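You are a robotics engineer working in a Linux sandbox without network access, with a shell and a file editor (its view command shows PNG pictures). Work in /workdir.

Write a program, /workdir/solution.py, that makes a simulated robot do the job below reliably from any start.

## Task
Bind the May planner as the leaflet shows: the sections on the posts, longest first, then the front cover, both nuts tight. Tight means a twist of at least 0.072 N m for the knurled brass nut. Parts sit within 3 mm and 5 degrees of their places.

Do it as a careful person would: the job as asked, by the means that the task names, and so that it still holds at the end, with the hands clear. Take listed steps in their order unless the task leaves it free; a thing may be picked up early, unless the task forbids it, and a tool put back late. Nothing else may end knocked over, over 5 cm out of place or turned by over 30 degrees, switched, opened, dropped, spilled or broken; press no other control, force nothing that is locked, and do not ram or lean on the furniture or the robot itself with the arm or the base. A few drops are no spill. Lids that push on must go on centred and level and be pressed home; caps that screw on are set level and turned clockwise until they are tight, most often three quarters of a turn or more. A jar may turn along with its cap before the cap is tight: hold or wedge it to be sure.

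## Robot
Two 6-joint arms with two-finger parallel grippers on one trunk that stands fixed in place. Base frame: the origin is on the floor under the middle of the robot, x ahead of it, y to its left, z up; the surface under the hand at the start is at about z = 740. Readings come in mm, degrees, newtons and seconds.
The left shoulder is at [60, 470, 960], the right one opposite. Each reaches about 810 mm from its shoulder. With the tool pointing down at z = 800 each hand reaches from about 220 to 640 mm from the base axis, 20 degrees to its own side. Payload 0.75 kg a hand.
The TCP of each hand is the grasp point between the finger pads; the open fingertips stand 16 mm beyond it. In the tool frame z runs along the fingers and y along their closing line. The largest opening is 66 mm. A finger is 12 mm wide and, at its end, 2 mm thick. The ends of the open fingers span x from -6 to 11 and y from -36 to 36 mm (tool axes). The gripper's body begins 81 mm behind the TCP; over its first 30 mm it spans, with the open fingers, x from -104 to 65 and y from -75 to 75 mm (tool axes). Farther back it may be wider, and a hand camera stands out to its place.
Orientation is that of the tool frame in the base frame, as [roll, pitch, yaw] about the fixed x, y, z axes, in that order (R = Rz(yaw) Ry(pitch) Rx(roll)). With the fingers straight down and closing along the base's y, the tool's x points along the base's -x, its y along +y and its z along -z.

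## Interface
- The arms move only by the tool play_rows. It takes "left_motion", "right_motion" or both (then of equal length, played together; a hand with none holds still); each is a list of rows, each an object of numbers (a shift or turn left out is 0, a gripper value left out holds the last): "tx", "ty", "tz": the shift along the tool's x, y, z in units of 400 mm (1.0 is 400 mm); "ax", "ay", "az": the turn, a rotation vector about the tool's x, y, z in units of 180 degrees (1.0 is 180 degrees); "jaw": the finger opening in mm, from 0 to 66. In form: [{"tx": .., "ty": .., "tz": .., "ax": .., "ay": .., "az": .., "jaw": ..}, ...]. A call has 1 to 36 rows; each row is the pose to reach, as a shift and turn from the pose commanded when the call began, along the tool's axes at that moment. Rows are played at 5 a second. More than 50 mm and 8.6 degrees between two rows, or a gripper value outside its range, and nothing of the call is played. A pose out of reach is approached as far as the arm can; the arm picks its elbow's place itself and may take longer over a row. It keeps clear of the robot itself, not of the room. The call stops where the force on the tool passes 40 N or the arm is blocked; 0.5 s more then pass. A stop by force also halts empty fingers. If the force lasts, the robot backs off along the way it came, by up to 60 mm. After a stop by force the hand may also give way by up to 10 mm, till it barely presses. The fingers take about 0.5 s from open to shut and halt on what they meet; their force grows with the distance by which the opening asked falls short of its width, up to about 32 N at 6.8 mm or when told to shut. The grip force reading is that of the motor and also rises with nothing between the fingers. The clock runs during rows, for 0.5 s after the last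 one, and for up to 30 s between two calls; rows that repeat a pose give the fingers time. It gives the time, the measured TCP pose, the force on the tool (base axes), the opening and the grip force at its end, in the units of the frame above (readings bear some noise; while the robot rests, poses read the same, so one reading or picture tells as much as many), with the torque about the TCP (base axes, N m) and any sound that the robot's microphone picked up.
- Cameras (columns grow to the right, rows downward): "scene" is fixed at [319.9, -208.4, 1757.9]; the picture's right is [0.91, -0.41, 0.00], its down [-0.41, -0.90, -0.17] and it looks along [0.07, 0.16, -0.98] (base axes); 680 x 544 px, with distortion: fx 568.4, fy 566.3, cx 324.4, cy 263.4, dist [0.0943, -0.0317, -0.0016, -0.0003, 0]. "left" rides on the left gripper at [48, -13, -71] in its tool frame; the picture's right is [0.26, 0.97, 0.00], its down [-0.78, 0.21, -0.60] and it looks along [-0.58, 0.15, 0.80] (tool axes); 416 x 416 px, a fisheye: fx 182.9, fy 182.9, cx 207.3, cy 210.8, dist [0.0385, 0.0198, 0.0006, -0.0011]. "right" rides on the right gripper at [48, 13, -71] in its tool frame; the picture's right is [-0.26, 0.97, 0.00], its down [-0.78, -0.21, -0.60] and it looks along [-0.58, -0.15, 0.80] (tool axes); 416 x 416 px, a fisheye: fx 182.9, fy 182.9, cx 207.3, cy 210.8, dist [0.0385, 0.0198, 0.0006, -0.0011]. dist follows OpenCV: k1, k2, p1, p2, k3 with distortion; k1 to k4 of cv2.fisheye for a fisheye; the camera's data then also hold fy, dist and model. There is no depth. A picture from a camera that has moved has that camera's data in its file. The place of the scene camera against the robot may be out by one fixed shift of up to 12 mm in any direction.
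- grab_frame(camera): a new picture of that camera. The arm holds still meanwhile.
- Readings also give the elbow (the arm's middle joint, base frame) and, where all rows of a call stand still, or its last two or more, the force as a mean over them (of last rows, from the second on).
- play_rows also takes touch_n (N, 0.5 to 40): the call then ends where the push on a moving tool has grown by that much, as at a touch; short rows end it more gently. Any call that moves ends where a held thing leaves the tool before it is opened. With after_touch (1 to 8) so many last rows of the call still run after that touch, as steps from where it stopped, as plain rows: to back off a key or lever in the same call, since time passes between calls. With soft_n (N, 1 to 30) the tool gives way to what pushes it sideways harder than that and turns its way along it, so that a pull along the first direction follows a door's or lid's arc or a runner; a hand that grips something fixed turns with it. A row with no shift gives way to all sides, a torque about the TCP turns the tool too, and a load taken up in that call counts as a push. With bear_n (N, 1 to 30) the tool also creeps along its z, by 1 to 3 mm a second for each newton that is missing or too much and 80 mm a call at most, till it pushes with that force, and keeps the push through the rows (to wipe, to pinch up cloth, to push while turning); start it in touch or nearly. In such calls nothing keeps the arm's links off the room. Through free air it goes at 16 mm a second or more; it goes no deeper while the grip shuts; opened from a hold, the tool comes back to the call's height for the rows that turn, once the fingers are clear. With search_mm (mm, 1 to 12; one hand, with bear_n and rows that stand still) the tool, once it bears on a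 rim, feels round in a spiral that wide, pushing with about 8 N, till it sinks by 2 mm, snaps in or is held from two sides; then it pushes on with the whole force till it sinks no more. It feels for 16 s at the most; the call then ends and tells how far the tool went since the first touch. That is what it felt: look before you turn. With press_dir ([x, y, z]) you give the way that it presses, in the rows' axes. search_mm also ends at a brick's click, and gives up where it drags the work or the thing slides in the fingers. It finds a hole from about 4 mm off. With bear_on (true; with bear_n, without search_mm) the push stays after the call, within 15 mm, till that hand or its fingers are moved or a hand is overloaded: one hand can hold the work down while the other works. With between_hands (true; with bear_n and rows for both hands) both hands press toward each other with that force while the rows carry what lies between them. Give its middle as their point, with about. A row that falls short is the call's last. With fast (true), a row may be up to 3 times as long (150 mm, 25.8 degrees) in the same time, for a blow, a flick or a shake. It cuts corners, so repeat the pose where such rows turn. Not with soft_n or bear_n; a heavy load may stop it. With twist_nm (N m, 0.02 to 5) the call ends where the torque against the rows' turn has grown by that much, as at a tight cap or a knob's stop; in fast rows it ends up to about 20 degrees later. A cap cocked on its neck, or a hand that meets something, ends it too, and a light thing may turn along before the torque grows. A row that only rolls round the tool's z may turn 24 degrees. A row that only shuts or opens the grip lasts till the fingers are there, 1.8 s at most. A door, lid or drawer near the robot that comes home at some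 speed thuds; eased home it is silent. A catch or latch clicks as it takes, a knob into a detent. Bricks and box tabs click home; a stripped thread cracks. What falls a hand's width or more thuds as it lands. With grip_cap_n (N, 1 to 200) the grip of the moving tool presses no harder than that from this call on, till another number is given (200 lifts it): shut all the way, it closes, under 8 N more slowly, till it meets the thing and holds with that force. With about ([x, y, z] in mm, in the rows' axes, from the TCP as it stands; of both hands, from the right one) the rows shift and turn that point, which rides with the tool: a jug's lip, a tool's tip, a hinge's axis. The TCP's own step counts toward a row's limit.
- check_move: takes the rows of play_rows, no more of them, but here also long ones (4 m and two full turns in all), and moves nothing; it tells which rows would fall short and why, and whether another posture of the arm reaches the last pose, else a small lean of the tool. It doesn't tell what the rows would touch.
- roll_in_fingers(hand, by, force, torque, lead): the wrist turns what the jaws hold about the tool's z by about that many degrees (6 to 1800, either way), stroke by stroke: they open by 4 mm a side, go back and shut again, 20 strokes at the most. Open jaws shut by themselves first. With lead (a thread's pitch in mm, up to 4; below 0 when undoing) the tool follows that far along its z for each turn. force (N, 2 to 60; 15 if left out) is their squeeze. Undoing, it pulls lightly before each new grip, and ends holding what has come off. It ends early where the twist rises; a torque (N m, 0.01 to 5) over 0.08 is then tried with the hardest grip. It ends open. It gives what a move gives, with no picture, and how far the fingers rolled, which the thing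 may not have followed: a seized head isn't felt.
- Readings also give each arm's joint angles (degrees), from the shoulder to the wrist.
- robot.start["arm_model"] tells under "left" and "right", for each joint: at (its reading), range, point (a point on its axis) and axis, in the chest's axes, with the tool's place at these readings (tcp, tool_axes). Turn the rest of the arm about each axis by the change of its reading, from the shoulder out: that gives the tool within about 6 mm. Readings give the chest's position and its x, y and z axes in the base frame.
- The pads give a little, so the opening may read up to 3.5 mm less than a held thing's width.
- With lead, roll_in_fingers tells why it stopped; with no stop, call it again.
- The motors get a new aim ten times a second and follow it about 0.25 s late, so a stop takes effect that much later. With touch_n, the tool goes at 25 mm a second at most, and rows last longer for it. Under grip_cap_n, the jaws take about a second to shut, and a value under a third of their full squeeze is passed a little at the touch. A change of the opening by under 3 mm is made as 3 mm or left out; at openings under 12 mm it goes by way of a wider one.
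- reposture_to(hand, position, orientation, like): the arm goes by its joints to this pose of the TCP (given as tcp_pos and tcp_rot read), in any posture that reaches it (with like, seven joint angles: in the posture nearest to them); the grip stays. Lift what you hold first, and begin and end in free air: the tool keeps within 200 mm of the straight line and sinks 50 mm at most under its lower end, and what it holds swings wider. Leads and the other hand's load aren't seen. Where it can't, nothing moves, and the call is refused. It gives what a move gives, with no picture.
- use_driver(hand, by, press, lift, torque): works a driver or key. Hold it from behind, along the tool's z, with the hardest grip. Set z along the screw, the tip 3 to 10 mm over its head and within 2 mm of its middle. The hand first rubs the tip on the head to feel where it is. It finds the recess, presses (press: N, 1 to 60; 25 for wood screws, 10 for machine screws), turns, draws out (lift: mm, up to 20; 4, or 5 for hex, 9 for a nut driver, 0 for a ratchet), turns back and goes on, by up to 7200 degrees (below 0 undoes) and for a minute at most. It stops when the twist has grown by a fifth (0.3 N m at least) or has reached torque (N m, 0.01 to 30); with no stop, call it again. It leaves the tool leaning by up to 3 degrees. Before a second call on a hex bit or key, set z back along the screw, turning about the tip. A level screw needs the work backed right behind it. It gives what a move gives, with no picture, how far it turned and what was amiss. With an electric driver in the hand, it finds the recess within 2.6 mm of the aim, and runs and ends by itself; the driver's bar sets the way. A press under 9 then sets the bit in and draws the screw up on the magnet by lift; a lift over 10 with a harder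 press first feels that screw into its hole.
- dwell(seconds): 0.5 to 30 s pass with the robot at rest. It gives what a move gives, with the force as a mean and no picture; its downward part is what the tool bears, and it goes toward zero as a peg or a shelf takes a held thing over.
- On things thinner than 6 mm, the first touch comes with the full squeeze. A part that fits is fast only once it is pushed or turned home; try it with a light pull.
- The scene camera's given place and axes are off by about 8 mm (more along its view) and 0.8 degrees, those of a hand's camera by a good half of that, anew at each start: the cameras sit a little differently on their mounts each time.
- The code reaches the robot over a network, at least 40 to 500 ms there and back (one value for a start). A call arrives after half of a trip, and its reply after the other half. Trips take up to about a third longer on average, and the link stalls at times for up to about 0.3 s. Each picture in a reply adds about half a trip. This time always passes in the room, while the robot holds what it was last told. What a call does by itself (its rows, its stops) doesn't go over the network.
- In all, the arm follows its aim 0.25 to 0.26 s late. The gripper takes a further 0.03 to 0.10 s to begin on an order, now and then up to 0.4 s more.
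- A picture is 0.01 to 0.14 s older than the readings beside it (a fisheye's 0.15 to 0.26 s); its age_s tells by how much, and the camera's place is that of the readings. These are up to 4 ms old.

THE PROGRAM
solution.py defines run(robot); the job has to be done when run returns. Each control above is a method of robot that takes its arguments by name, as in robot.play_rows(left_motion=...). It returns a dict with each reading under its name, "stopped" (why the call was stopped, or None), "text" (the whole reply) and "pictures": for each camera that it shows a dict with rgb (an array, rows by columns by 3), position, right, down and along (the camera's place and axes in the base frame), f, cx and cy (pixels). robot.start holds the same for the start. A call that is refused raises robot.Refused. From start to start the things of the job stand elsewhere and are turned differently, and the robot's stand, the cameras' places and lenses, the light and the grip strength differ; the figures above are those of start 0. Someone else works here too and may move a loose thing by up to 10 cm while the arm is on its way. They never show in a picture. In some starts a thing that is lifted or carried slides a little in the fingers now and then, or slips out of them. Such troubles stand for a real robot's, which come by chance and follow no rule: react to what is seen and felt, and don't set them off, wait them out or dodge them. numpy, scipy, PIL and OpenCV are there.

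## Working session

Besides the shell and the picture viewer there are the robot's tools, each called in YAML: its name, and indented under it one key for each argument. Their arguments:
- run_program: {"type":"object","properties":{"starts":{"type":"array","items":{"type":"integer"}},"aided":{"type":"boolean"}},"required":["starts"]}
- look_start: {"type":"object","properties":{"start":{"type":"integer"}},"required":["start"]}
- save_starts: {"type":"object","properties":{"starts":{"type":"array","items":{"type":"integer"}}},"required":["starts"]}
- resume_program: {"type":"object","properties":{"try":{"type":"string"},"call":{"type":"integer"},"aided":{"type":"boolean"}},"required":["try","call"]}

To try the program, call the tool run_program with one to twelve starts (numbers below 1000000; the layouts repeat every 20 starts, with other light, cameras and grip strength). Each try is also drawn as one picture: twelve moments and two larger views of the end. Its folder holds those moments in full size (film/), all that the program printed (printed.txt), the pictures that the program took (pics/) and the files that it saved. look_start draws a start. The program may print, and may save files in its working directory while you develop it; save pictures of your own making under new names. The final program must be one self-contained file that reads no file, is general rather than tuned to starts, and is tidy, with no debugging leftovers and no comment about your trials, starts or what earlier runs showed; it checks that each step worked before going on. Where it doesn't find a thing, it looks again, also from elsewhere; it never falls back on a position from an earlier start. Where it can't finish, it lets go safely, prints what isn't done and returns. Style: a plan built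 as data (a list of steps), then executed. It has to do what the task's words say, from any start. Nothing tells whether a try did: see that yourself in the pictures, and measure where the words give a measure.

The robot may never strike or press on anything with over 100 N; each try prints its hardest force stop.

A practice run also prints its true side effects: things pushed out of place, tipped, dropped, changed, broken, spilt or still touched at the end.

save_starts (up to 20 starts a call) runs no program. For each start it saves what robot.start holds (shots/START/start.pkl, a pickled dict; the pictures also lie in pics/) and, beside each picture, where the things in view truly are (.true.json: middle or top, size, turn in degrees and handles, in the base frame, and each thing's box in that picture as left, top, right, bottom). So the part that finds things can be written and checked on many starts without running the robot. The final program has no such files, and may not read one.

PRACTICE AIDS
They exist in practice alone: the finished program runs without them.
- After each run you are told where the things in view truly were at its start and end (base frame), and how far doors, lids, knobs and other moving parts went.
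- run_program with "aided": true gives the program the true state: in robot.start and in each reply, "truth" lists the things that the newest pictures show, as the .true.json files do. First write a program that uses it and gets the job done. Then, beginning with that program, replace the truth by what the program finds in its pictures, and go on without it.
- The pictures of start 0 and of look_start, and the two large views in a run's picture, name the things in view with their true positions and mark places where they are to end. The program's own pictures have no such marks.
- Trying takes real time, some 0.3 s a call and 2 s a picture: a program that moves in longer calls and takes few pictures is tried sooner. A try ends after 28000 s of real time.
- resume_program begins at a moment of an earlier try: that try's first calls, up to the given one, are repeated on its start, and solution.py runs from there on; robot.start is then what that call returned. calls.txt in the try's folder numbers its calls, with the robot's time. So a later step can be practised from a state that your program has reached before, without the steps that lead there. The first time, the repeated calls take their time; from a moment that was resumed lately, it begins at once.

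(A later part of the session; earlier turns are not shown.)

```bash
cd /workdir && cat src/50_parts.py
```

```text
# ---------------------------------------------------------------- the planner's parts

class Leaf:
    """A section or the cover; T is its pose on the board where that is known."""

    width = LEAF_WIDTH

    def __init__(self, name, length, thickness):
        self.name, self.length, self.thickness = name, length, thickness
        self.T, self.grips = None, list(LEAF_GRIPS)
        half = LEAF_WIDTH / 2
        self.outline = Edges.rectangle(-half, half, -length, 0, wall=thickness, step=2.5)
        self.edges = sum((Edges.circle((*hole, 0), HOLE_RADIUS, -1, thickness) for hole in HOLES), self.outline)
        self.edges.channel = "wood" if name == COVER else "light"
        self.middle = (0, -min(length, 130) / 2, 0)

    def solid(self, T):
        return Box((-LEAF_WIDTH / 2, -self.length, -self.thickness), (LEAF_WIDTH / 2, 0, 0), T)

    def corners(self):
        return apply(self.T, [(x, y, -self.thickness) for x in (-LEAF_WIDTH / 2, LEAF_WIDTH / 2) for y in (0, -self.length)])

    def near_cradle(self):
        x, y, _ = apply(self.T, self.middle)
        return LANE + 5 < x < CRADLE_X + LEAF_WIDTH / 2 and abs(y) < CRADLE_ENDS[1]


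def board_colour(view):
    _, rgb, free = view.top_down(view.board, (-155, -360), (155, 360), 0, 5)
    rgb = rgb[free & (rgb.max(-1) > 40)]
    return np.median(rgb[greenness(rgb) >= np.percentile(greenness(rgb), 55)], 0)


def dark_dots(view, z):
    """The places on a level over the board that look like punched holes."""
    points, rgb, free = view.top_down(view.board, (-270, -480), (270, 480), z)
    value = cv2.GaussianBlur(rgb.max(-1) * free, (0, 0), 1.2)
    ring = cv2.circle(np.zeros((13, 13), np.uint8), (6, 6), 6, 1)
    depth = free * (cv2.erode(value, ring) - value) / (cv2.erode(value, ring) + 20)
    peak = (depth > 0.12) & (value <= cv2.erode(value, np.ones((7, 7))))
    return points[peak][np.argsort(-depth[peak])[:60]]


def leaf_name(view, T):
    """Which leaf has its punched end at T (camera frame), or None.

    The cover is tan and short; a section is white up to a tab, whose place and hue tell which it is.
    Bright light can wash out the palest tab, so that the first colour is the board's.
    """
    points, rgb, free = view.top_down(T, (-24, -210), (24, -20), 0)
    page, beyond = free & (points[..., 1] > -95), free & (abs(points[..., 1] + 128) < 8)
    if page.sum() < 500:
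        return None
    face, board = np.median(rgb[page], 0), board_colour(view)
    tan = yellowness(board) + 0.12
    if yellowness(face) > tan:
        return COVER if (yellowness(rgb[beyond]) < tan).sum() > 200 else None
    tabs = [(name, length - TAB, own) for name, length, _, own in LEAVES if name != COVER]
    tabs += [(name, start + TAB + 3, hue(board / face)) for name, start, _ in tabs if name == PALEST]
    tint = rgb / (face + 1)
    tint = np.ma.array(tint / (tint.mean(-1, keepdims=True) + 0.01) - 1, mask=np.dstack([~free] * 3))
    tint, shown = np.ma.median(tint, 0).filled(0)[-76::-1], free.sum(0)[-76::-1] > 12
    strength = np.linalg.norm(tint, axis=-1) * np.minimum.accumulate(shown)
    coloured = np.minimum(strength[:-8], np.minimum(strength[3:-5], strength[6:-2])) > 0.085
    for first in np.flatnonzero(np.diff(coloured, prepend=False) & coloured)[:2]:
        colour = tint[first + 3:first + 8].mean(0)
        white = 96 + first + np.argmax(strength[first:] > 0.5 * np.linalg.norm(colour))
        TRACE("tab", white + TAB, hue(colour))
        misfit, name = min((np.hypot((white - start) / 6, wrap(hue(colour) - own) / 42), name)
                           for name, start, own in tabs)
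        if misfit < 1:
            return name
    return None


def leaf_guesses(view, z):
    """Poses at which a dark dot is one of a leaf's holes and its outline shows round it."""
    half, run = LEAF_WIDTH / 2, np.linspace(0, 1, 12)
    rim = np.array([[(-half, -8 - 95 * t, 0) for t in run], [(half, -8 - 95 * t, 0) for t in run],
                    [(40 * t - 20, 0, 0) for t in run]])
    inward = 4 * np.array([X, -X, -Y])[:, None]
    turns = [pose(turn=angle * Z) @ pose(-np.r_[hole, 0]) for angle in range(0, 360, 3) for hole in HOLES]
    probes = np.array([apply(T, [rim + inward, rim - inward]) for T in turns])
    guesses = []
    for dot in dark_dots(view, z):
        uv = view.pixels(apply(view.board, probes + dot))
        rgb, free = view.sample(view.rgb, uv), view.sample(view.free, uv).all(1)
        step = np.linalg.norm(rgb[:, 0] - rgb[:, 1], axis=-1) / (np.linalg.norm(rgb, axis=-1).max(1) + 30)
        sides = np.where(free, np.minimum(step / 0.25, 1), 0.6).mean(-1)
        score = (sides.min(-1) + sides.mean(-1)) / 2
        if score.max() > 0.65:
            guesses.append((score.max(), pose(dot) @ turns[score.argmax()]))
    return [T for _, T in sorted(guesses, key=lambda guess: -guess[0])]


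def find_leaves(view):
    """The poses on the board of those leaves that the picture shows, by name."""
    found, head = {}, Leaf("", 300, 4).edges
    head = head[head.point[:, 1] > -108]
    head.channel = "grey"
    for T in leaf_guesses(view, LEAF_REST + 2):
        if any(np.linalg.norm(apply(inv(T) @ other, (0, -50, 0)) - (0, -50, 0)) < 12 for other in found.values()):
            continue
        fit = view.fit(view.board @ T, head, spread(3, 3, 4, 1, 1, 3), (6, 4, 3, 2), pivot=(0, -50, 0))
        if 0.5 < fit.share < 0.85:
            askew = view.fit_wide(fit.T, head, spread(3, 3, 8, 6, 8, 2), pivot=(0, -50, 0), tries=30)
            fit = askew if askew.share > fit.share + 0.1 else fit
        name = leaf_name(view, fit.T) if fit.used > 45 and fit.share > 0.65 else None
        TRACE("head", fit, inv(view.board) @ fit.T, name)
        if name:
            found.setdefault(name, inv(view.board) @ fit.T)
    return found


def find_fallen(view, leaf, top):
    """The pose on the board of a leaf that has fallen on or against a stack of this height, or None."""
    half = LEAF_WIDTH / 2
    props = np.array([(CRADLE_X - half, top), (CRADLE_X + half, top), POSTS[0, ::2]])
    shifts, fits = lattice((75, 3), (36, 4), (0, 1)) + (CRADLE_X - 5, BACK_BOARD_LENGTH / 2 - leaf.length / 2, 0), []
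    for roll in np.radians(np.arange(-20, 76, 7)):
        across = props[:, 0] - shifts[:, :1]
        rest = np.where(abs(across) < half * np.cos(roll), props[:, 1] - across * np.tan(roll), 0)
        shifts[:, 2] = np.maximum(rest.max(1), half * abs(np.sin(roll)))
        for yaw in (-8, 0, 8):
            T = pose(turn=yaw * Z) @ pose(turn=-np.degrees(roll) * Y) @ pose((0, leaf.length / 2, leaf.thickness))
            guess = view.best_shift(view.board, leaf.edges[::3].moved(T), shifts) @ T
            fits.append(view.fit(guess, leaf.edges, spread(4, 4, 4, 4, 6, 5), (9, 6, 4, 3, 2), pivot=leaf.middle))
    for fit in sorted(fits, key=lambda fit: -fit.used * fit.share)[:12]:
        TRACE("fallen", view, fit, leaf, leaf_name(view, fit.T))
        T = inv(view.board) @ fit.T
        tips = apply(inv(T), POSTS)
        pierced = abs(tips[0, 0]) < half - 4 and tips[0, 2] > 2 and abs(tips[:, :2] - HOLES).max() > 5
        if fit.used > 45 and fit.share > 0.6 and not pierced and leaf_name(view, fit.T) == leaf.name:
            return T
    return None


class Nut:
    """A cap nut; its frame lies in the middle of its closed top."""

    name, width = "nut", 2 * NUT_RIM
    standing, lying = pose(NUT_HEIGHT * Z), pose((NUT_HEIGHT / 2, 0, NUT_RADIUS), 90 * Y)  # from the place under it

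    @staticmethod
    def solid(T):
        return Box((-NUT_RADIUS, -NUT_RADIUS, -NUT_HEIGHT), (NUT_RADIUS, NUT_RADIUS, 0), T)

    @staticmethod
    def outline(T, radius=NUT_RIM):
        """Its silhouette when it is at T in a camera's frame."""
        eye, edges = inv(T)[:3, 3], Edges(channel="brass")
        for z, end_shows in ((0, eye[2] > 0), (-NUT_HEIGHT, eye[2] < -NUT_HEIGHT)):
            rim = Edges.circle((0, 0, z), radius, 1, count=36)
            edges += rim[(((eye - rim.point) * rim.bright).sum(1) < 0) != end_shows]
        aside = max(radius, np.hypot(*eye[:2]))
        for turn in np.degrees(np.arccos(radius / aside)) * np.array([Z, -Z]):
            top = apply(pose(turn=turn), radius * unit(eye * (1, 1, 0)))
            edges += Edges.line(top, top - NUT_HEIGHT * Z, Z, step=1.2 * np.linalg.norm(eye) / aside)
        edges.bright = unit(-NUT_HEIGHT / 2 * Z - edges.point)
        return edges


def fit_nut(view, guess, doubt, stance=np.eye(4), radius=NUT_RIM):
    """Fit a nut's silhouette; guess is the pose, in the camera's frame, from which it has that stance."""
    edges, reach = Nut.outline(guess @ stance, radius).moved(stance), 2 * np.sqrt(doubt[0, 0])
    start = view.best_shift(guess, edges, lattice((reach, reach / 6), (reach, reach / 6), (0, 1)))
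    return view.fit(start, edges, doubt, (3, 2, 2), noise=0.45)


def sight_nut(view, place, doubt):
    """The fit of the place under a loose nut, and whether the nut stands; one that lies has its axis along x or y."""
    guess = view.board @ pose(place[:3, 3])
    standing = [fit_nut(view, guess, spread(doubt, doubt, 1.5, 0.1, 0.1, 0.1), Nut.standing, radius)
                for radius in (NUT_RIM, NUT_RADIUS)]
    lying = [fit_nut(view, guess @ pose(turn=yaw * Z), spread(doubt, doubt, 1.5, 0.1, 0.1, 8), Nut.lying, NUT_RADIUS)
             for yaw in range(0, 180, 15)]
    best = max(standing + lying, key=lambda fit: fit.share * (1 - min(fit.rms, 1)))
    TRACE("sight", view, standing + lying, best)
    return best, best in standing


def shows_bore(view, T):
    """Whether the end face at T (camera frame) has a hole in it."""
    points, rgb, _ = view.top_down(T, (-5, -5), (5.1, 5.1), 0, 0.5)
    inner = np.linalg.norm(points, axis=-1) < 4.5
    (x, y, _), light = points[inner].T, rgb[inner].mean(-1)
    terms = np.column_stack([x ** 0, x, y, x * x, x * y, y * y])
    rough = np.std(light - terms @ np.linalg.lstsq(terms, light, rcond=None)[0]) / light.mean()
    TRACE("bore", rough)
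    return rough > 0.06


def find_nuts(view, solids):
    """The places of the loose nuts that the picture shows on the board or on the cover."""
    near, far = CRADLE_ENDS
    blocks = [Box((CRADLE_X - CRADLE_HALF_WIDTH, y, 0), (CRADLE_X + CRADLE_HALF_WIDTH, y + far - near, CRADLE_TOP))
              for y in (near, -far)]
    solids, found = [solid.moved(view.board) for solid in solids + blocks], []
    for low, high, floor in NUT_GROUNDS:
        points, rgb, free = view.top_down(view.board, low, high, floor + NUT_HEIGHT / 2)
        free &= view.visible(apply(view.board, points), solids, 3)
        brass = free * cv2.morphologyEx(cv2.GaussianBlur(yellowness(rgb), (0, 0), 1), cv2.MORPH_TOPHAT, disc(23))
        core = cv2.GaussianBlur(cv2.erode(brass, disc(9)), (0, 0), 2)
        for x, y, _ in points[(core > 0.1) & (core >= cv2.dilate(core, disc(15)))][:6]:
            fit, stands = sight_nut(view, pose((x, y, floor)), 2.5)
            TRACE("nut?", (x, y, floor), core[int(x - low[0]), int(y - low[1])], fit.used, fit.seen, fit.rms, stands)
            if fit.used >= 24 and fit.share > 0.6:
                found.append(pose((*(inv(view.board) @ fit.T)[:2, 3], floor)))
    return found


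def cover_colour(view):
    _, rgb, free = view.top_down(view.board, (CRADLE_X - 24, 0), (CRADLE_X + 10, 95), STACK_TOP, 3)
    expect(free.any(), "the cover isn't to be seen")
    return np.median(rgb[free], 0)


def bears_nut(view, post):
    """Whether the picture shows brass all round the tip of this post."""
    uv = view.pixels(apply(view.board, Edges.circle(post, NUT_RIM - 1.5, 1, count=24).point))
    brass = np.percentile(yellowness(view.sample(view.rgb, uv)), 70) - yellowness(cover_colour(view))
    TRACE("bears", brass)
    return brass > 0.09
```

```bash
cd /workdir && cat src/60_job.py
```

```text
# ---------------------------------------------------------------- the job

def hand(arm, point, lean, at=(0, 0, 0), roll=0):
    """The tool leaning to its own side, with its point 'at' on the given point; unrolled, it closes along x."""
    s, c = np.sin(np.radians(lean)), np.cos(np.radians(lean))
    T = frame(point, (0, -arm.sign * c, s), -arm.sign * X, (0, -arm.sign * s, -c))
    return T @ pose(turn=roll * Z) @ pose(-np.asarray(at, float))


def upright(point):
    """The tool pointing straight down and closing along y."""
    return pose(point, 180 * Y)


class Job:
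    """The steps of the job. Poses are in the board's frame."""

    def __init__(self, robot):
        self.robot = robot
        self.arms = self.left, self.right = Arm(robot, "left"), Arm(robot, "right")
        self.board = Board(self.arms)
        self.leaves = {name: Leaf(name, length, thickness) for name, length, thickness, _ in LEAVES}
        self.stack, self.turned = [], {}
        self.home = None

    # -- moving

    def where(self, arm):
        return self.board.true_of(arm, arm.read)

    def go(self, arm, *poses, **options):
        drive({arm: [self.board.read_of(arm, T) for T in poses]}, **options)

    def go_both(self, place, **options):
        drive({arm: [self.board.read_of(arm, place(arm))] for arm in self.arms}, **options)

    def rise(self, arm, height):
        """Lift the tool straight up to a height over the board."""
        T = self.where(arm)
        if T[2, 3] < height - 3:
            self.go(arm, raised(T, min(14, height - T[2, 3])), pace=NEAR_PACE, free=False)
            self.go(arm, raised(T, height - T[2, 3]), pace=CARRY_PACE)

    def travel(self, arm, T, **options):
        """Go to T over the top of everything on the board."""
        expect(arm.reaches(self.board.read_of(arm, T)), "a place is out of the arm's reach")
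        self.rise(arm, CARRY_HEIGHT)
        self.go(arm, raised(T, max(0, CARRY_HEIGHT - T[2, 3])), T, pace=CARRY_PACE, **options)

    def carry(self, arm, T):
        """Bring a load to T from beside the cradle, so that it hangs over the posts no longer than it must."""
        here = self.where(arm)
        lane = [pose((LANE - T[0, 3], y - T[1, 3], here[2, 3] - T[2, 3])) @ T for y in (here[1, 3], T[1, 3])]
        self.go(arm, *lane, T, pace=CARRY_PACE)

    def withdraw(self, arm):
        """Let go and take the hand back over its own end of the board."""
        arm.let_go(min(OPEN, arm.jaw + 25))
        self.rise(arm, CARRY_HEIGHT)
        if arm.sign * arm.rolled > 0:
            arm.roll_to(-60 * arm.sign)
        self.travel(arm, self.survey_pose(arm), jaw=OPEN)

    def lower(self, arm, goal, point, gate=0.0, within=0.45, span=0):
        """Let the tool down to the goal step by step, keeping its point over its place there.

        The last 'gate' mm are begun only once all within 'span' of the point is in line.
        It ends early where the tool meets something, and returns how far short that is.
        """
        target, waits, lag = apply(goal, point), 0, 0
        for _ in range(60):
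            now = self.where(arm)
            miss, yaw = apply(now, point) - target, heading(now @ inv(goal))
            TRACE("lower", arm, miss, yaw, arm.push, lag)
            if miss[2] < 0.4 or arm.push > 3 * TOUCH or (arm.push > TOUCH and lag > 2):
                break
            room, gain = miss[2] - gate, 1.0
            if room > 0.6:
                down, gain = min(room, 3.5), 1.0 if gate else 0.5
            elif room < -1.5:
                down, gain = min(miss[2], 1.5), 0.5
            elif np.linalg.norm(miss[:2]) + span * abs(np.radians(yaw)) < within or waits > 7:
                down = min(miss[2], 1.5)
            else:
                down, waits = 0, waits + 1
            before = arm.read[2, 3]
            arm.nudge(apply(arm.read, point), self.board.T[:3, :3] @ np.r_[-gain * miss[:2], -down], -gain * yaw)
            lag = max(0, 0.8 * lag + down - (before - arm.read[2, 3]))
        return miss[2]

    # -- looking

    def solids(self):
        return ([leaf.solid(leaf.T) for leaf in self.leaves.values() if leaf.T is not None]
                + [Nut.solid(pose((*POSTS[number, :2], STACK_TOP + NUT_HEIGHT))) for number in self.turned])

    def survey_pose(self, arm):
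        out, height, lean = SURVEY
        return hand(arm, (0, arm.sign * out, height), lean)

    def note_leaves(self, view):
        """Note the loose leaves that a picture shows."""
        for name, T in find_leaves(view).items():
            if self.leaves[name] not in self.stack:
                self.leaves[name].T = T

    def look(self, arm):
        view = self.board.glance(arm)
        self.board.track(arm, view, self.solids())
        return view

    def sight_board(self):
        """Find the board and the loose leaves on it."""
        views = self.board.find(self.solids())
        for view in views or ():
            self.note_leaves(view)
        return views is not None

    def survey(self, shift=np.eye(4)):
        """Find the board anew from over both its ends; shift is how it should have moved."""
        for lift in (0, 40, 80):
            self.go_both(lambda arm: shift @ raised(self.survey_pose(arm), lift), jaw=OPEN)
            if self.sight_board():
                return
        raise Setback("the binding board can't be made out")

    # -- the board

    def find_board(self):
        out, height, lean = SURVEY
        for x, lift in ((470, 30), (400, 80), (520, 80)):
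            for arm in self.arms:
                arm.jump(hand(arm, (x, arm.sign * out - 30, TABLE_HEIGHT + height + lift), lean))
            if self.sight_board():
                return
        raise Setback("the binding board isn't to be seen")

    def calibrate_cameras(self):
        """Find where each camera sits on its hand, from its fingers' outline over the bare table."""
        waiting = list(self.arms)
        for x, out in ((0, 90), (60, 110), (-60, 70)):
            fits = {arm: Fit(inv(arm.given_mount), spread(5, 5, 6, 0.35, 0.35, 0.35), 0, 0, 0) for arm in waiting}
            for jaw in (OPEN, 44):
                self.go_both(lambda arm: hand(arm, (x, arm.sign * (BOARD_SIZE[1] / 2 + out), 80), 0), jaw=jaw)
                for arm, fit in fits.items():
                    view, edges = arm.picture(), finger_edges(arm.jaw)
                    view.free = view.lens
                    T = fit.T if fit.used else view.best_shift(fit.T, edges[::2], lattice((16, 2), (16, 2), (20, 2)))
                    fits[arm] = view.fit(T, edges, fit.cov, (5, 3, 2, 2))
            for arm, fit in fits.items():
                TRACE("mount", arm, fit)
                if fit.share > 0.8 and fit.rms < 0.3:
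                    arm.mount = inv(fit.T)
                    waiting.remove(arm)
            if not waiting:
                self.survey()
                self.home = self.board.T
                return
        raise Setback("a hand's camera can't be calibrated")

    def slide_board(self, place):
        """Take the board between both hands by its ends and slide it over the table."""
        goal = self.home if place is None else pose((*place, self.board.T[2, 3]))

        def pad(arm, gap, z):
            end = (0, arm.sign * (BOARD_SIZE[1] / 2 + gap), z - BOARD_SIZE[2])
            return hand(arm, end, SLIDE_LEAN, FINGER_TIP + arm.sign * OPEN / 2 * Y, 90 * arm.sign)

        for _ in range(3):
            self.go_both(lambda arm: pad(arm, 14, 70), jaw=OPEN)
            self.drag(pad, goal, SLIDE_FORCE)
            self.survey(inv(self.board.T) @ goal)
            miss = six(inv(goal) @ self.board.T)
            if np.linalg.norm(miss[:2]) < (25 if place is None else 14) and abs(miss[5]) < 3:
                return
        raise Setback("the board won't slide to its place")

    def drag(self, pad, goal, force):
        """Press a finger of each hand on an end of something and move it as the board would move to the goal.

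        pad(arm, gap, z) is the tool's pose with the fingertip that far from the end and over the ground.
        """
        self.go_both(lambda arm: pad(arm, 14, 16), pace=NEAR_PACE)
        self.go_both(lambda arm: pad(arm, 14, 6), pace=3)
        start, floor = self.board.T, dict.fromkeys(self.arms, 6)
        for _ in range(6):
            if all(arm.force[2] > TOUCH for arm in self.arms):
                break
            for arm in self.arms:
                floor[arm] -= 2 * (arm.force[2] <= TOUCH)
            self.go_both(lambda arm: pad(arm, 14, floor[arm]), pace=2, free=False)
            TRACE("slide", self)
        for squeeze in force * np.array([0.8, 1.45, 2]):
            for arm in self.arms:
                floor[arm] += np.clip(arm.force[2] / 3, 0, 3)
            self.go_both(lambda arm: pad(arm, -squeeze, floor[arm]), pace=4, free=False)
            TRACE("slide", self)
            if self.left.force[1] - self.right.force[1] > 2 * force:
                break
        grip = {arm: inv(start) @ arm.read for arm in self.arms}
        lead = {arm: (arm.goal - arm.read)[:3, 3] for arm in self.arms}
        count = int(np.ceil(np.linalg.norm(goal[:2, 3] - start[:2, 3]) / 20))
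        for k in range(count + 1):
            T = between(start, goal, min(1, (k + 1) / count))
            drive({arm: [pose(lead[arm]) @ T @ grip[arm]] for arm in self.arms}, pace=4, free=False)
            miss = {arm: (T @ grip[arm] - arm.read)[:3, 3] for arm in self.arms}
            TRACE("slide", self, miss)
            for arm in self.arms:
                along = np.mean([m[1] for m in miss.values()])
                lead[arm] += 0.7 * np.clip((miss[arm][0], along, miss[arm][2] + arm.force[2] / 8), -8, 8)
        drive({arm: [pose(10 * arm.sign * goal[:3, 1] + 2 * Z) @ arm.read] for arm in self.arms}, pace=4, free=False)
        TRACE("slide", self)
        drive({arm: [raised(arm.goal, 70)] for arm in self.arms}, pace=CARRY_PACE)

    # -- the leaves

    def seat(self, leaf):
        """The leaf's pose on top of the stack."""
        top = CRADLE_TOP + sum(other.thickness for other in self.stack) + leaf.thickness
        return pose((CRADLE_X, BACK_BOARD_LENGTH / 2, top))

    @staticmethod
    def hover(leaf, gap):
        """The leaf's pose with its underside this far over the posts."""
        return pose((CRADLE_X, BACK_BOARD_LENGTH / 2, POST_TOP + gap + leaf.thickness))

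    def hanging(self, leaf):
        """The leaf's pose if it is caught on the posts' steps and droops on its other side."""
        gap = STACK_TOP + leaf.thickness - self.seat(leaf)[2, 3]
        droop = min(MOST_DROOP, np.degrees(gap / (LEAF_WIDTH / 2 + BETWEEN_HOLES[0])))
        return raised(self.seat(leaf), gap) @ pose(BETWEEN_HOLES, -droop * Y) @ pose(-BETWEEN_HOLES)

    @staticmethod
    def grasp(arm, leaf):
        """The tool's pose in the leaf's frame."""
        return hand(arm, (0, -leaf.grips[0], -leaf.thickness - TIP_BELOW), LEAF_LEAN, FINGER_TIP)

    def sight_posts(self, arm):
        """With no leaf in the way, learn which readings put the hand over the posts."""
        leaf = self.leaves[COVER]
        for gap in (60, 8):
            self.go(arm, self.hover(leaf, gap) @ self.grasp(arm, leaf), pace=CARRY_PACE)
            expect(self.board.track(arm, self.board.glance(arm), self.solids()), "the cradle isn't to be seen")
        arm.knows_posts = True

    def search_leaf(self, leaf):
        """Look for a leaf from over all parts of the board."""
        leaf.T, top = None, self.seat(leaf)[2, 3] - leaf.thickness
        for x, out, height in SEARCH:
            for arm in self.arms:
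                self.travel(arm, hand(arm, (x, arm.sign * out, height), SURVEY[2]), jaw=OPEN)
                view = self.look(arm)
                self.travel(arm, self.survey_pose(arm))
                leaf.T = find_fallen(view, leaf, top)
                if leaf.T is None:
                    self.note_leaves(view)
                if leaf.T is not None:
                    return
        raise Setback(f"the {leaf.name} isn't to be seen")

    def free_leaf(self, leaf):
        """Take a leaf that lies or leans against the stack by its ends and draw it off to the lane."""
        middle = apply(leaf.T, -leaf.length / 2 * Y)
        place = pose((min(middle[0] - 10, 1), middle[1], 0), heading(leaf.T) * Z)

        def pad(arm, gap, z):
            return place @ hand(arm, (0, arm.sign * (leaf.length / 2 + gap), z), DRAG_LEAN, FINGER_TIP, 90 * arm.sign)

        self.go_both(lambda arm: pad(arm, 14, 100), jaw=0)
        for arm in self.arms:
            self.look(arm)
        self.drag(pad, self.board.T @ pose((LANE - 15 - middle[0]) * X), DRAG_FORCE)
        leaf.T = None
        self.survey()

    def locate_leaf(self, leaf):
        """See to it that the leaf's place is known and that the fingers have room beside it."""
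        for _ in range(3):
            if leaf.T is None or leaf.near_cradle():
                self.search_leaf(leaf)
            if not leaf.near_cradle() or leaf.corners()[:, 2].min() > CRADLE_TOP - 5:
                return
            self.free_leaf(leaf)
        raise Setback(f"the {leaf.name} won't come away from the stack")

    def bind(self, name):
        leaf = self.leaves[name]
        self.locate_leaf(leaf)
        arms = self.arms if apply(leaf.T, leaf.middle)[1] > 40 else self.arms[::-1]
        arm = max(arms, key=lambda arm: arm.reaches(self.board.read_of(arm, leaf.T @ self.grasp(arm, leaf))))
        if not arm.knows_posts:
            self.sight_posts(arm)
        self.pick_leaf(arm, leaf)
        self.thread_leaf(arm, leaf)
        self.release_leaf(arm, leaf)
        self.travel(arm, self.survey_pose(arm))

    def pick_leaf(self, arm, leaf):
        grasp, T, leaf.T = self.grasp(arm, leaf), leaf.T, None
        self.travel(arm, raised(T @ grasp, 65), jaw=OPEN)
        for height, doubt in ((24, spread(6, 6, 5, 3, 4, 3)), (8, spread(2, 2, 1.5, 1, 1, 1))):
            view = self.board.glance(arm)
            fit = view.fit_wide(view.board @ T, leaf.edges, doubt, pivot=leaf.middle)
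            TRACE("leaf", arm, view, fit, leaf.edges, (), view.board @ T)
            expect(fit.used > 60 and fit.share > 0.7 and leaf_name(view, fit.T) in (leaf.name, None),
                   f"the {leaf.name} isn't where it was")
            T = inv(view.board) @ fit.T
            self.go(arm, raised(T @ grasp, height), pace=NEAR_PACE)
        short = self.lower(arm, T @ grasp, FINGER_TIP, gate=5, within=1.5)
        TRACE("short", short, six(T))
        if short > leaf.thickness + 2:
            leaf.grips.append(leaf.grips.pop(0))
            raise Setback(f"something is in the fingers' way beside the {leaf.name}")
        arm.grip(LEAF_WIDTH - 10, grip_cap_n=LEAF_FORCE)
        expect(abs(arm.jaw - LEAF_WIDTH) < 3.5, f"the fingers missed the {leaf.name}")
        arm.load, arm.held, arm.source = leaf, inv(self.where(arm)) @ T, T
        TRACE("grip", arm, arm.held)
        self.rise(arm, CARRY_HEIGHT)

    def watch_leaf(self, arm, leaf):
        """Measure how the leaf sits in the fingers, and where they are; returns the leaf's pose."""
        expect(abs(arm.jaw - LEAF_WIDTH) < 3.5, f"the {leaf.name} slipped out")
        view, guess = self.board.glance(arm), inv(arm.mount) @ arm.held
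        for doubt in (spread(1, 2, 1.5, 2, 1, 1), spread(2, 8, 3, 8, 3, 3)):
            fit = view.fit_wide(guess, leaf.edges, doubt, pivot=(0, -leaf.grips[0], 0))
            TRACE("held", arm, view, fit, leaf.edges, (), guess)
            if fit.used > 50 and fit.share > 0.55:
                arm.held = arm.mount @ fit.T
                self.board.track(arm, view, self.solids(), [leaf.solid(arm.held)])
                return self.where(arm) @ arm.held
        raise Setback(f"the {leaf.name} can't be made out in the fingers")

    def thread_leaf(self, arm, leaf):
        """Bring the leaf's holes over the tips of the posts and on to their shanks."""
        self.carry(arm, self.hover(leaf, 28) @ inv(arm.held))
        self.watch_leaf(arm, leaf)
        for _ in range(3):
            self.go(arm, self.hover(leaf, 22) @ inv(arm.held), self.hover(leaf, 9) @ inv(arm.held), pace=3)
            if tilt(self.watch_leaf(arm, leaf)) < 2.5:
                self.lower(arm, self.hover(leaf, -4) @ inv(arm.held), apply(arm.held, BETWEEN_HOLES), 5.5, span=37)
                if self.ease_leaf(arm, leaf):
                    return
            self.rise(arm, CARRY_HEIGHT)
        raise Setback(f"the {leaf.name} won't go on the posts")

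    def ease_leaf(self, arm, leaf):
        """Wiggle the leaf under a light push past the step below the posts' tips; tells whether it went.

        The cover's seat lies too close under the step to tell the two apart, so it gets all wiggles.
        """
        for size in WIGGLES:
            T = self.watch_leaf(arm, leaf)
            miss = apply(T, [(*hole, -leaf.thickness) for hole in HOLES]) - POSTS
            height = POST_TOP + miss[:, 2].max()
            TRACE("holes", miss, arm.push)
            if height > POST_TOP - 1 and size > WIGGLES[1] or abs(miss[:, :2]).max() > HOLE_RADIUS:
                return False
            if height < STACK_TOP - 1:
                return True
            shift = np.r_[-0.5 * miss[:, :2].mean(0), -3.5 * (arm.push < TOUCH and tilt(T) < 3.5)]
            arm.nudge(apply(arm.read @ arm.held, BETWEEN_HOLES), self.board.T[:3, :3] @ shift, -0.5 * heading(T), size)
        return leaf.name == COVER and height < STACK_TOP + 3

    def release_leaf(self, arm, leaf):
        """Run the leaf down the posts, let it go and see that it lies on the stack."""
        seat, held, point = self.seat(leaf), arm.held, apply(arm.held, BETWEEN_HOLES)
        fingers = max(0, 1.5 - apply(inv(held), FINGER_TIP)[2] - leaf.thickness)
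        for size in WIGGLES:
            if self.lower(arm, raised(seat, fingers + 0.5) @ inv(held), point) < 3:
                break
            arm.nudge(apply(arm.read, point), np.zeros(3), 0, size)
        else:
            raise Setback(f"the {leaf.name} jams on the posts")
        arm.grip(OPEN)
        arm.load = None
        self.go(arm, self.hover(leaf, 9) @ inv(held), pace=NEAR_PACE)
        view, hanging = self.board.glance(arm), self.hanging(leaf)
        self.board.track(arm, view, self.solids() + [leaf.solid(seat), leaf.solid(hanging)])
        fit = max((view.fit(view.board @ T, leaf.edges, doubt, (4, 3, 2), pivot=leaf.middle)
                   for T, doubt in ((seat, spread(1, 1, 1.5, 1, 1, 1)), (hanging, spread(1, 1, 3, 2, 4, 1)))),
                  key=lambda fit: fit.used)
        TRACE("seated", arm, view, fit, leaf.edges, (), view.board @ seat)
        leaf.T = inv(view.board) @ fit.T
        miss = apply(leaf.T, leaf.middle) - apply(seat, leaf.middle)
        expect(fit.share > 0.5 and abs(miss).max() < 5 and tilt(leaf.T) < (2.8 if leaf.name == COVER else 4.5),
               f"the {leaf.name} doesn't lie on the stack")
        self.stack.append(leaf)

    # -- the nuts

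    def search_nut(self, arm):
        """The place of a loose nut."""
        for x, y in NUT_SEARCH:
            over = upright((x, y, 125))
            if arm.reaches(self.board.read_of(arm, over)):
                self.travel(arm, over, jaw=NUT_OPENING)
                found = find_nuts(self.look(arm), self.solids())
                if found:
                    return max(found, key=lambda place: place[1, 3])
        raise Setback("no loose nut is to be seen")

    @staticmethod
    def pinch(place, lean):
        """The tool's pose round a nut at this place: it closes along the place's y and leans toward its x."""
        return place @ pose(NUT_HEIGHT / 2 * Z, (180 + lean) * Y) @ pose(NUT_HEIGHT / 2 * Z - NUT_AXIS)

    def take_nut(self, arm, place, lean):
        """Grip a loose nut with the fingertips down beside it, which tells how deep it sits in them.

        Returns whether it stood on its open end.
        """
        yaw, floor = heading(place), place[2, 3]
        self.travel(arm, raised(self.pinch(place, lean), 110))
        self.look(arm)
        self.go(arm, raised(self.pinch(place, lean), 45), pace=CARRY_PACE)
        for doubt, height in ((4, 24), (2, 18)):
            view = self.board.glance(arm)
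            fit, stands = sight_nut(view, place, doubt)
            expect(fit.used >= 20 and fit.share > 0.5, "the nut isn't where it was")
            seen = inv(view.board) @ fit.T
            place = pose((*seen[:2, 3], floor), (yaw + (0 if stands else wrap(heading(seen) - yaw, 90))) * Z)
            self.go(arm, raised(self.pinch(place, lean), height), pace=NEAR_PACE)
        short = self.lower(arm, raised(self.pinch(place, lean), -7), NUT_AXIS, gate=15, within=0.7)
        TRACE("short", short, stands, six(place))
        expect(abs(short - 7) < 6, "the fingers didn't get down beside the nut")
        arm.grip(NUT_RADIUS, grip_cap_n=NUT_FORCE)
        expect(abs(arm.jaw - Nut.width) < 3.5, "the fingers missed the nut")
        arm.load, arm.held = Nut, pose(NUT_AXIS - NUT_HEIGHT * Z, 180 * Y)
        arm.source = self.where(arm) @ arm.held
        return not shows_bore(view, fit.T @ Nut.standing) and stands

    def put_nut(self, arm, place, lean):
        self.travel(arm, raised(self.pinch(place, lean), 25))
        TRACE("put", self.lower(arm, raised(self.pinch(place, lean), -15), NUT_AXIS), arm.jaw)
        arm.let_go(NUT_OPENING)

    def pick_nut(self, arm):
        """Lift a nut, open end down. One that has fallen over is taken into the clear and tumbled upright."""
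        clearing = pose(NUT_CLEARING, CLEARING_YAW * Z)
        for _ in range(6):
            place = self.search_nut(arm)
            x, y, floor = place[:3, 3] - CRADLE_X * X
            lean = NUT_LEAN * np.sign(x) * (floor == 0 and abs(x) < LEAF_WIDTH and abs(y) < CRADLE_ENDS[1] + 10)
            ready = self.take_nut(arm, place, lean)
            if ready and not lean:
                self.watch_nut(arm, self.board.glance(arm))
                return self.rise(arm, CARRY_HEIGHT)
            by_its_ends = arm.jaw < (NUT_HEIGHT + Nut.width) / 2
            self.put_nut(arm, *((clearing @ pose(turn=-90 * Z), 0) if by_its_ends else (clearing, lean)))
            if not ready:
                self.take_nut(arm, clearing, TUMBLE[0])
                self.put_nut(arm, clearing, TUMBLE[1])
        raise Setback("the nut won't stand upright")

    @staticmethod
    def watch_nut(arm, view):
        """Measure how the nut sits in the fingers; returns how far it has moved in them."""
        view.free, before = view.lens, arm.held
        fit = fit_nut(view, inv(arm.mount) @ before, spread(1.5, 0.2, 0.2, 0.1, 0.1, 0.1))
        TRACE("nutfit", arm, view, fit, Nut.outline(fit.T), (), inv(arm.mount) @ before)
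        expect(abs(arm.jaw - Nut.width) < 3.5 and fit.share > 0.6, "the nut can't be made out in the fingers")
        arm.held = arm.mount @ fit.T
        TRACE("in hand", arm.held[:3, 3])
        return np.linalg.norm((arm.held - before)[:3, 3])

    def set_nut(self, arm, post):
        """Set the nut over the post's tip, which it takes in by a good millimetre."""
        def over(gap):
            return pose(post + (gap + NUT_HEIGHT) * Z) @ inv(arm.held)

        self.carry(arm, over(30))
        for _ in range(2):
            expect(self.watch_nut(arm, self.look(arm)) < 1.2, "the nut has shifted in the fingers")
            self.go(arm, over(10), pace=3)
            self.look(arm)
            foot = apply(arm.held, -NUT_HEIGHT * Z)
            met = sunk = 8 - self.lower(arm, over(-8), foot, gate=9.5)
            if -1.5 < met < 1.4:
                arm.nudge(apply(arm.read, foot), np.zeros(3), 0, WIGGLES[0])
                sunk = post[2] - apply(self.where(arm), foot)[2]
            TRACE("set", met, sunk)
            if max(sunk - 0.7, sunk - met - 0.9) > 0 and sunk < 5:
                arm.load = None
                return
            self.rise(arm, over(30)[2, 3])
        raise Setback("the nut won't go on the post")

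    def meet_nut(self, arm, number, place):
        """Bring the open fingers round the nut whose axis is there, with their tips clear of the cover."""
        height, nudges = TURNING_HEIGHT + PITCH * max(0, THREAD_TURN - self.turned[number]) / 360, 0
        for _ in range(30):
            miss = apply(self.where(arm), ROLL_AXIS) - (*place[:2], height)
            TRACE("  centre", miss.round(1), arm.force)
            expect(np.linalg.norm(miss[:2]) < 9 and arm.push < 3 * TOUCH, "the fingers don't get round the nut")
            if abs(miss[2]) > 2.5:
                arm.heave(-3 * np.sign(miss[2]))
            elif np.linalg.norm(miss[:2]) > 1.4 and nudges < 4:
                arm.nudge(apply(arm.read, ROLL_AXIS), self.board.T[:3, :3] @ np.r_[-0.7 * miss[:2], 0], 0)
                nudges += 1
            else:
                return
        raise Setback("the fingers don't settle round the nut")

    def reach_for_nut(self, arm, number):
        """Come down on a nut that was left on its post."""
        post = POSTS[number]
        for height, pace in ((65, CARRY_PACE), (40, NEAR_PACE)):
            self.go(arm, upright(post + height * Z), pace=pace, jaw=NUT_OPENING)
            view = self.board.glance(arm)
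            expect(self.board.track(arm, view, self.solids()), "the board isn't where it was")
        if not bears_nut(view, post):
            del self.turned[number]
            raise Setback("the nut has come off its post")
        arm.roll_to(-STROKE / 2)
        now = self.where(arm)
        self.lower(arm, pose((*post[:2], TURNING_HEIGHT + 2) - apply(now, ROLL_AXIS)) @ now, ROLL_AXIS, 11, 1.5)
        self.meet_nut(arm, number, post)

    def roll_back(self, arm, number, axis=ROLL_AXIS):
        """Let go of the nut on its post and make ready for the next stroke."""
        place = apply(self.where(arm), axis)
        TRACE("stroke", self.turned[number], arm.jaw, arm.twist, arm.force, place, np.degrees(self.where(arm)[:2, 2]))
        arm.bear(-BEARING_FORCE)
        arm.grip(NUT_OPENING)
        arm.roll_to(-STROKE / 2)
        self.meet_nut(arm, number, place)

    @staticmethod
    def grip_nut(arm, force):
        """Grip the nut and bear down on it, lest the light planner ride up out of its shallow cradle."""
        arm.grip(0, grip_cap_n=force)
        expect(abs(arm.jaw - Nut.width) < 3.5, "the fingers missed the nut on its post")
        arm.bear(BEARING_FORCE)

    def tighten_nut(self, arm):
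        """Make a stroke in small steps with the hardest grip; tells whether the nut got tight.

        It is tight once it takes ample twist, over the joint's own friction, or enough
        twist while it stands still, so that its corners force the fingers apart.
        """
        idle, twists, jaws = [], [], []
        for _ in range(7):
            arm.roll(1.5, rest=2)
            idle.append(arm.twist)
        self.grip_nut(arm, HARDEST_GRIP)
        while arm.rolled < STROKE / 2:
            arm.roll(3.5, rest=2)
            twists.append(arm.twist - np.mean(idle[1:]))
            jaws.append(arm.jaw)
            twist = sum(twists[-4:]) / 4
            if twist >= AMPLE_TWIST or twist >= SLIP_TWIST and arm.jaw > min(jaws) + 0.6:
                TRACE("tight", np.round(idle, 2), np.round(twists, 2), jaws, apply(self.where(arm), ROLL_AXIS), arm.force)
                return True
        TRACE("loose", np.round(idle, 2), np.round(twists, 2), jaws)
        return False

    def fasten(self, number):
        arm = self.left
        if number in self.turned:
            self.reach_for_nut(arm, number)
        else:
            self.pick_nut(arm)
            self.set_nut(arm, POSTS[number])
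            self.turned[number] = STROKE / 2 - arm.rolled
            arm.bear(BEARING_FORCE / 2)
            arm.roll_to(STROKE / 2)
            self.roll_back(arm, number, arm.held[:3, 3])
        while self.turned[number] < THREAD_TURN:
            self.grip_nut(arm, NUT_FORCE)
            arm.roll_to(STROKE / 2)
            self.turned[number] += STROKE
            self.roll_back(arm, number)
        while not self.tighten_nut(arm):
            self.turned[number] += STROKE
            expect(self.turned[number] < MOST_TURN, "the nut doesn't get tight")
            self.roll_back(arm, number)
        arm.bear(-BEARING_FORCE)
        self.withdraw(arm)

    # -- after a setback

    def recover(self):
        """Put down what a hand still holds and take both hands out of the way."""
        for arm in self.arms:
            arm.goal = arm.read
            if arm.load and abs(arm.jaw - arm.load.width) < 3.5:
                down = arm.source @ inv(arm.held)
                self.travel(arm, raised(down, 12))
                self.lower(arm, down, FINGER_TIP)
            if arm.anchor:
                self.withdraw(arm)
        if self.home is not None:
            self.survey()
```

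```bash
cd /workdir && cat src/90_run.py && cat dev/e11.py dev/replay.py dev/build.py dev/trace.py
```

```text
PLAN = [
    ("find the binding board", Job.find_board),
    ("calibrate the cameras", Job.calibrate_cameras),
    ("bring the board within both hands' reach", Job.slide_board, LEAF_STATION),
    *[(f"put the {name} on the posts", Job.bind, name) for name, *_ in LEAVES],
    ("bring the posts within upright reach", Job.slide_board, NUT_STATION),
    ("screw the first nut tight", Job.fasten, 0),
    ("screw the second nut tight", Job.fasten, 1),
    ("slide the board back to its place", Job.slide_board, None),
]


def attempt(robot, step, *arguments):
    """Try a step once; returns what went wrong, or None."""
    try:
        step(*arguments)
    except (Setback, robot.Refused) as setback:
        TRACE("SETBACK", setback)
        return str(setback)
    return None


def run(robot):
    job = Job(robot)
    for done, (title, step, *arguments) in enumerate(PLAN):
        TRACE("step", title)
        for _ in range(ATTEMPTS):
            fault = attempt(robot, step, job, *arguments)
            if fault is None:
                break
            print(f"Trying to {title}: {fault}")
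            attempt(robot, job.recover)
        else:
            print("Not done:", "; ".join(entry[0] for entry in PLAN[done:]))
            return
    print("The planner is bound.")
# injected troubles: each leaf is dropped once in the last leg; each nut is laid over once
SEED=[None]; DONE=set()
def seed(job):
    if SEED[0] is None: SEED[0]=int(abs(job.robot.start['left_tcp_pos'][0])*10)
    return SEED[0]
_thread=Job.thread_leaf
def thread(self,arm,leaf):
    k=len(self.stack)
    if leaf.name not in DONE and (k+seed(self))%EVERY==0:
        DONE.add(leaf.name); x=np.random.default_rng(seed(self)+k).uniform(-22,52)
        self.carry(arm,pose((x-CRADLE_X,0,0))@self.hover(leaf,24)@inv(arm.held)); P('DROP',leaf.name,'x %.0f'%x)
        arm.grip(OPEN); raise Setback('injected drop at %.0f'%x)
    _thread(self,arm,leaf)
Job.thread_leaf=thread
_set=Job.set_nut
def set_(self,arm,post):
    k=len(self.turned)
    if k not in DONE:
        DONE.add(k); r=np.random.default_rng(seed(self)+20+k); mode=(seed(self)+k)%3
        if mode==0:
            yaw=r.uniform(0,70); self.put_nut(arm,pose((-60,110,0),45*Z),-35); self.take_nut(arm,pose((-60,110,0),45*Z),-35) if 0 else None
            self.take_nut(arm,pose((-60,110,0),45*Z),30); self.put_nut(arm,pose((-55,100,0),yaw*Z),-45); P('DROP laid',yaw)
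        else:
            x=r.uniform(0,20) if mode==1 else r.uniform(30,66); y=POSTS[k,1]
            self.carry(arm,pose((x,y,POST_TOP+28+NUT_HEIGHT))@inv(arm.held)); P('DROP nut x %.0f'%x); arm.grip(NUT_OPENING)
        raise Setback('injected nut drop')
    _set(self,arm,post)
Job.set_nut=set_
EVERY=2
# usage: replay.py RUN [pics cols scale]: replays offline with the run's own solution.py (env NEW=1: with src), writes /tmp/dbg.txt and /tmp/m.png
import os,sys; os.environ['DBG']='/tmp/dbg.txt'
def boot(name):
    if os.environ.get('NEW'):
        exec(open('/workdir/dev/lib.py').read(),globals()); exec(compile(open('/workdir/dev/trace.py').read(),'trace','exec'),globals())
        if os.environ.get('EXP'): exec(open(os.environ['EXP']).read(),globals())
    else:
        exec(compile(open(f'/workdir/runs/{name}/solution.py').read(),'solution','exec'),globals()); exec(open('/workdir/dev/draw.py').read(),globals())
    np.set_printoptions(precision=2,suppress=True,linewidth=200)
def replay(name):
    os.makedirs('/tmp/snaps',exist_ok=True); STATE['dir']='/tmp/snaps'
    try: _run(Recorder(None,load_log(f'/workdir/runs/{name}/log.pkl'))); snap()
    except SystemExit as e: P(e)
def show(pics,cols=4,k=1,out='/tmp/m.png'):
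    ims=[]
    for n in pics:
        sh=[s for s in SHOTS if s[1]==n]
        if not sh: continue
        im=draw(sh[0][2],[(s[3],(255,0,0) if s[0]=='track' else (0,0,255)) for s in sh],k,False); cv2.putText(im,str(n),(5,20),0,.7,(255,255,255),2); ims.append(im)
    save(out,grid(ims,cols))
if __name__=='__main__':
    if os.path.exists('/tmp/m.png'): os.remove('/tmp/m.png')
    boot(sys.argv[1]); replay(sys.argv[1])
    if len(sys.argv)>2: show(eval(sys.argv[2]),int(sys.argv[3]),int(sys.argv[4]))
# usage: build.py [final | RUN NCALLS [experiment.py]]
import sys,glob,re,os
src=''.join(open(f).read() for f in sorted(glob.glob('/workdir/src/*.py')))
if len(sys.argv)>1 and sys.argv[1]=='final':
    src=''.join(l for l in src.splitlines(True) if not l.strip().startswith('TRACE('))
else:
    snap=f'/workdir/runs/{sys.argv[1]}/snap_{sys.argv[2]}.pkl' if len(sys.argv)>2 and sys.argv[1]!='-' else None
    assert not snap or os.path.exists(snap),snap
    src+='\nnp.set_printoptions(precision=2,suppress=True,linewidth=200)\nSNAP=%r\n'%(snap,)+open('/workdir/dev/trace.py').read()
    if len(sys.argv)>3: src+='\n'+open(sys.argv[3]).read()
compile(src,'solution.py','exec'); open('/workdir/solution.py','w').write(src)

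import pickle, os, time, traceback
DBG=open(os.environ.get('DBG','dbg.txt'),'w'); SHOTS=[] if os.environ.get('DBG') else __import__('collections').deque(maxlen=0); STATE={'calls':0,'pics':0}
def P(*a):
    print(f"[{STATE['calls']}/{STATE['pics']}]",*a,file=DBG); DBG.flush()
def delta(A,B,pivot=(0,0,0)): return six(inv(A@pose(pivot))@B@pose(pivot))
def TRACE(tag,*a):
    if tag=='track':
        arm,view,fit,edges,hid=a; t0=inv(view.board)@inv(arm.mount); t1=inv(fit.T)@inv(arm.mount)
        P(tag,arm.side,f'{fit.used}/{fit.seen} {fit.rms:.2f} at',t1[:3,3].round(0),'inn',np.r_[t1[:3,3]-t0[:3,3],turn_of(t1@inv(t0))].round(1),'sig',fit.sigma[:3].round(1))
        e=edges.moved(fit.T); SHOTS.append((tag,STATE['pics'],view,e.point[view.visible(e.point,hid)]))
    elif tag in('leaf','held','seated','nutfit'):
        arm,view,fit,edges,hid,guess=a
        P(tag,arm.side,f'{fit.used}/{fit.seen} {fit.rms:.2f} inn',delta(guess,fit.T,(0,-51,0) if tag!='nutfit' else (0,0,0)).round(1),'sig',fit.sigma.round(1))
        e=edges.moved(fit.T); SHOTS.append((tag,STATE['pics'],view,e.point[view.visible(e.point,hid)]))
    elif tag=='sight':
        view,fits,best=a; c=lambda f:f.share*min(f.rms,1)+1-f.share
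        if np.linalg.norm(best.T[:3,3])<170:
            P(tag,'S %.2f I %.2f L %.2f'%(c(fits[0]),c(fits[1]),min(map(c,fits[2:]))),f'{best.used}/{best.seen}',six(inv(view.board)@best.T).round(1)[[0,1,2,5]])
            T=best.T@(Nut.standing if best in fits[:2] else Nut.lying); SHOTS.append((tag,STATE['pics'],view,apply(T,Nut.outline(T).point)))
    elif tag=='fallen':
        view,fit,leaf,name=a; T=inv(view.board)@fit.T
        if STATE.get('fallen')!=(STATE['pics'],fit.used,name): P(tag,f'{fit.used}/{fit.seen} {fit.rms:.2f}',apply(T,leaf.middle).round(0),turn_of(T).round(0),name)
        if not STATE.get('fallen') or STATE['fallen'][0]!=STATE['pics']: SHOTS.append((tag,STATE['pics'],view,apply(fit.T,leaf.edges.point)))
        STATE['fallen']=(STATE['pics'],fit.used,name)
    elif tag=='tab': pass
    elif tag=='head':
        if os.environ.get('V'): P(tag,f'{a[0].used}/{a[0].seen}',six(a[1]).round(0),a[2])
    elif tag=='miss':
        arm,A,B=a; P(tag,(A[:3,3]-B[:3,3]).round(1),turn_of(A@inv(B)).round(1),'z %.1f'%A[2,3],'F',arm.force)
    elif tag=='lower':
        arm,miss,yaw,push,lag=a; P('  low',miss.round(1),'yaw %.2f push %.1f lag %.1f'%(yaw,push,lag))
    elif tag=='holes': P(tag,a[0].round(1).ravel(),'push %.1f'%a[1])
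    elif tag=='step': P(tag,*a); snap(); STATE['done']+=1
    elif tag=='board': P(tag,six(a[0]).round(1))
    elif tag=='mount': P(tag,a[0].side,a[1].used,'%.2f'%a[1].rms,inv(a[1].T)[:3,3])
    elif tag=='slide': P(tag,*[f'{arm.read[:3,3].round(1)} F{arm.force.round(0)} '+(str(a[1][arm].round(1)) if len(a)>1 else '') for arm in a[0].arms])
    elif tag=='grip': P(tag,a[0].jaw,six(inv(a[1])).round(1))
    else: P(tag,*a)

class Packer(pickle.Pickler):
    def persistent_id(s,o):
        if isinstance(o,Recorder): return 'robot'
        if isinstance(o,type) and globals().get(o.__name__) is o and o.__name__[0].isupper() and o.__name__ not in('Rotation','ConvexHull'): return o.__name__
class Unpacker(pickle.Unpickler):
    def persistent_load(s,k): return STATE['robot'] if k=='robot' else globals()[k]
def snap():
    with open(STATE.get('dir','.')+f"/snap_{STATE['calls']}.pkl",'wb') as f:
        Packer(f).dump((STATE['done'],STATE['calls'],STATE['pics'],STATE['job'].__dict__))
_init=Job.__init__
def _keep(self,robot):
    STATE['job']=self; _init(self,robot)
    if STATE.get('snap'):
        done,STATE['calls'],STATE['pics'],d=Unpacker(open(STATE['snap'],'rb')).load()
        for old,new in zip(d['arms'],self.arms):
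            for k,v in new.__dict__.items(): old.__dict__.setdefault(k,v)
        for n,old in d['leaves'].items():
            for k,v in self.leaves[n].__dict__.items():
                if k!='T': setattr(old,k,v)
        d['board'].edges=self.board.edges
        self.__dict__.update(d); STATE['done']=done; del PLAN[:done]
        if globals().get('experiment'): PLAN[:]=[('experiment',experiment)]; globals()['ATTEMPTS']=1
Job.__init__=_keep
class Recorder:
    def __init__(s,robot,past=(),snap=None):
        s.robot=robot; s.past=list(past); s.log=[]
        if s.past: _,kw,s.start=s.past.pop(0); snap=kw.get('snap')
        elif snap: s.start=load_log(os.path.dirname(snap)+'/log.pkl')[0][2]
        else: s.start=robot.start
        STATE.update(snap=snap,robot=s,done=0)
        s.log.append(('start',{'snap':snap},pack(s.start))); s.Refused=getattr(robot,'Refused',RuntimeError)
    def __getattr__(s,name):
        def call(**kw):
            if s.past:
                n,_,r=s.past.pop(0)
                if n!=name: raise SystemExit(f'replay diverged: {n} vs {name}')
            elif s.robot is None: raise SystemExit('replay over')
            else: r=getattr(s.robot,name)(**kw)
            STATE['calls']+=1; STATE['pics']+=name=='grab_frame'
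            s.log.append((name,kw,pack(r)))
            for l in r['text'].split('\n'):
                if any(w in l for w in('sound','heard','micro')): P('SOUND',l)
            return r
        return call
    def dump(s): pickle.dump(s.log,open('log.pkl','wb'))
def pack(r):
    r=dict(r); r['pictures']={c:dict(p,rgb=cv2.imencode('.png',p['rgb'])[1]) for c,p in r.get('pictures',{}).items() if c!='scene'}; return r
def load_log(fn):
    L=pickle.load(open(fn,'rb'))
    for n,kw,r in L:
        for p in r['pictures'].values(): p['rgb']=cv2.imdecode(p['rgb'],1)
    return L
_run=run
def run(robot):
    rec=Recorder(robot,snap=SNAP)
    try: _run(rec); snap()
    except Exception: P(traceback.format_exc()); print(traceback.format_exc()[-400:])
    finally: rec.dump()
```

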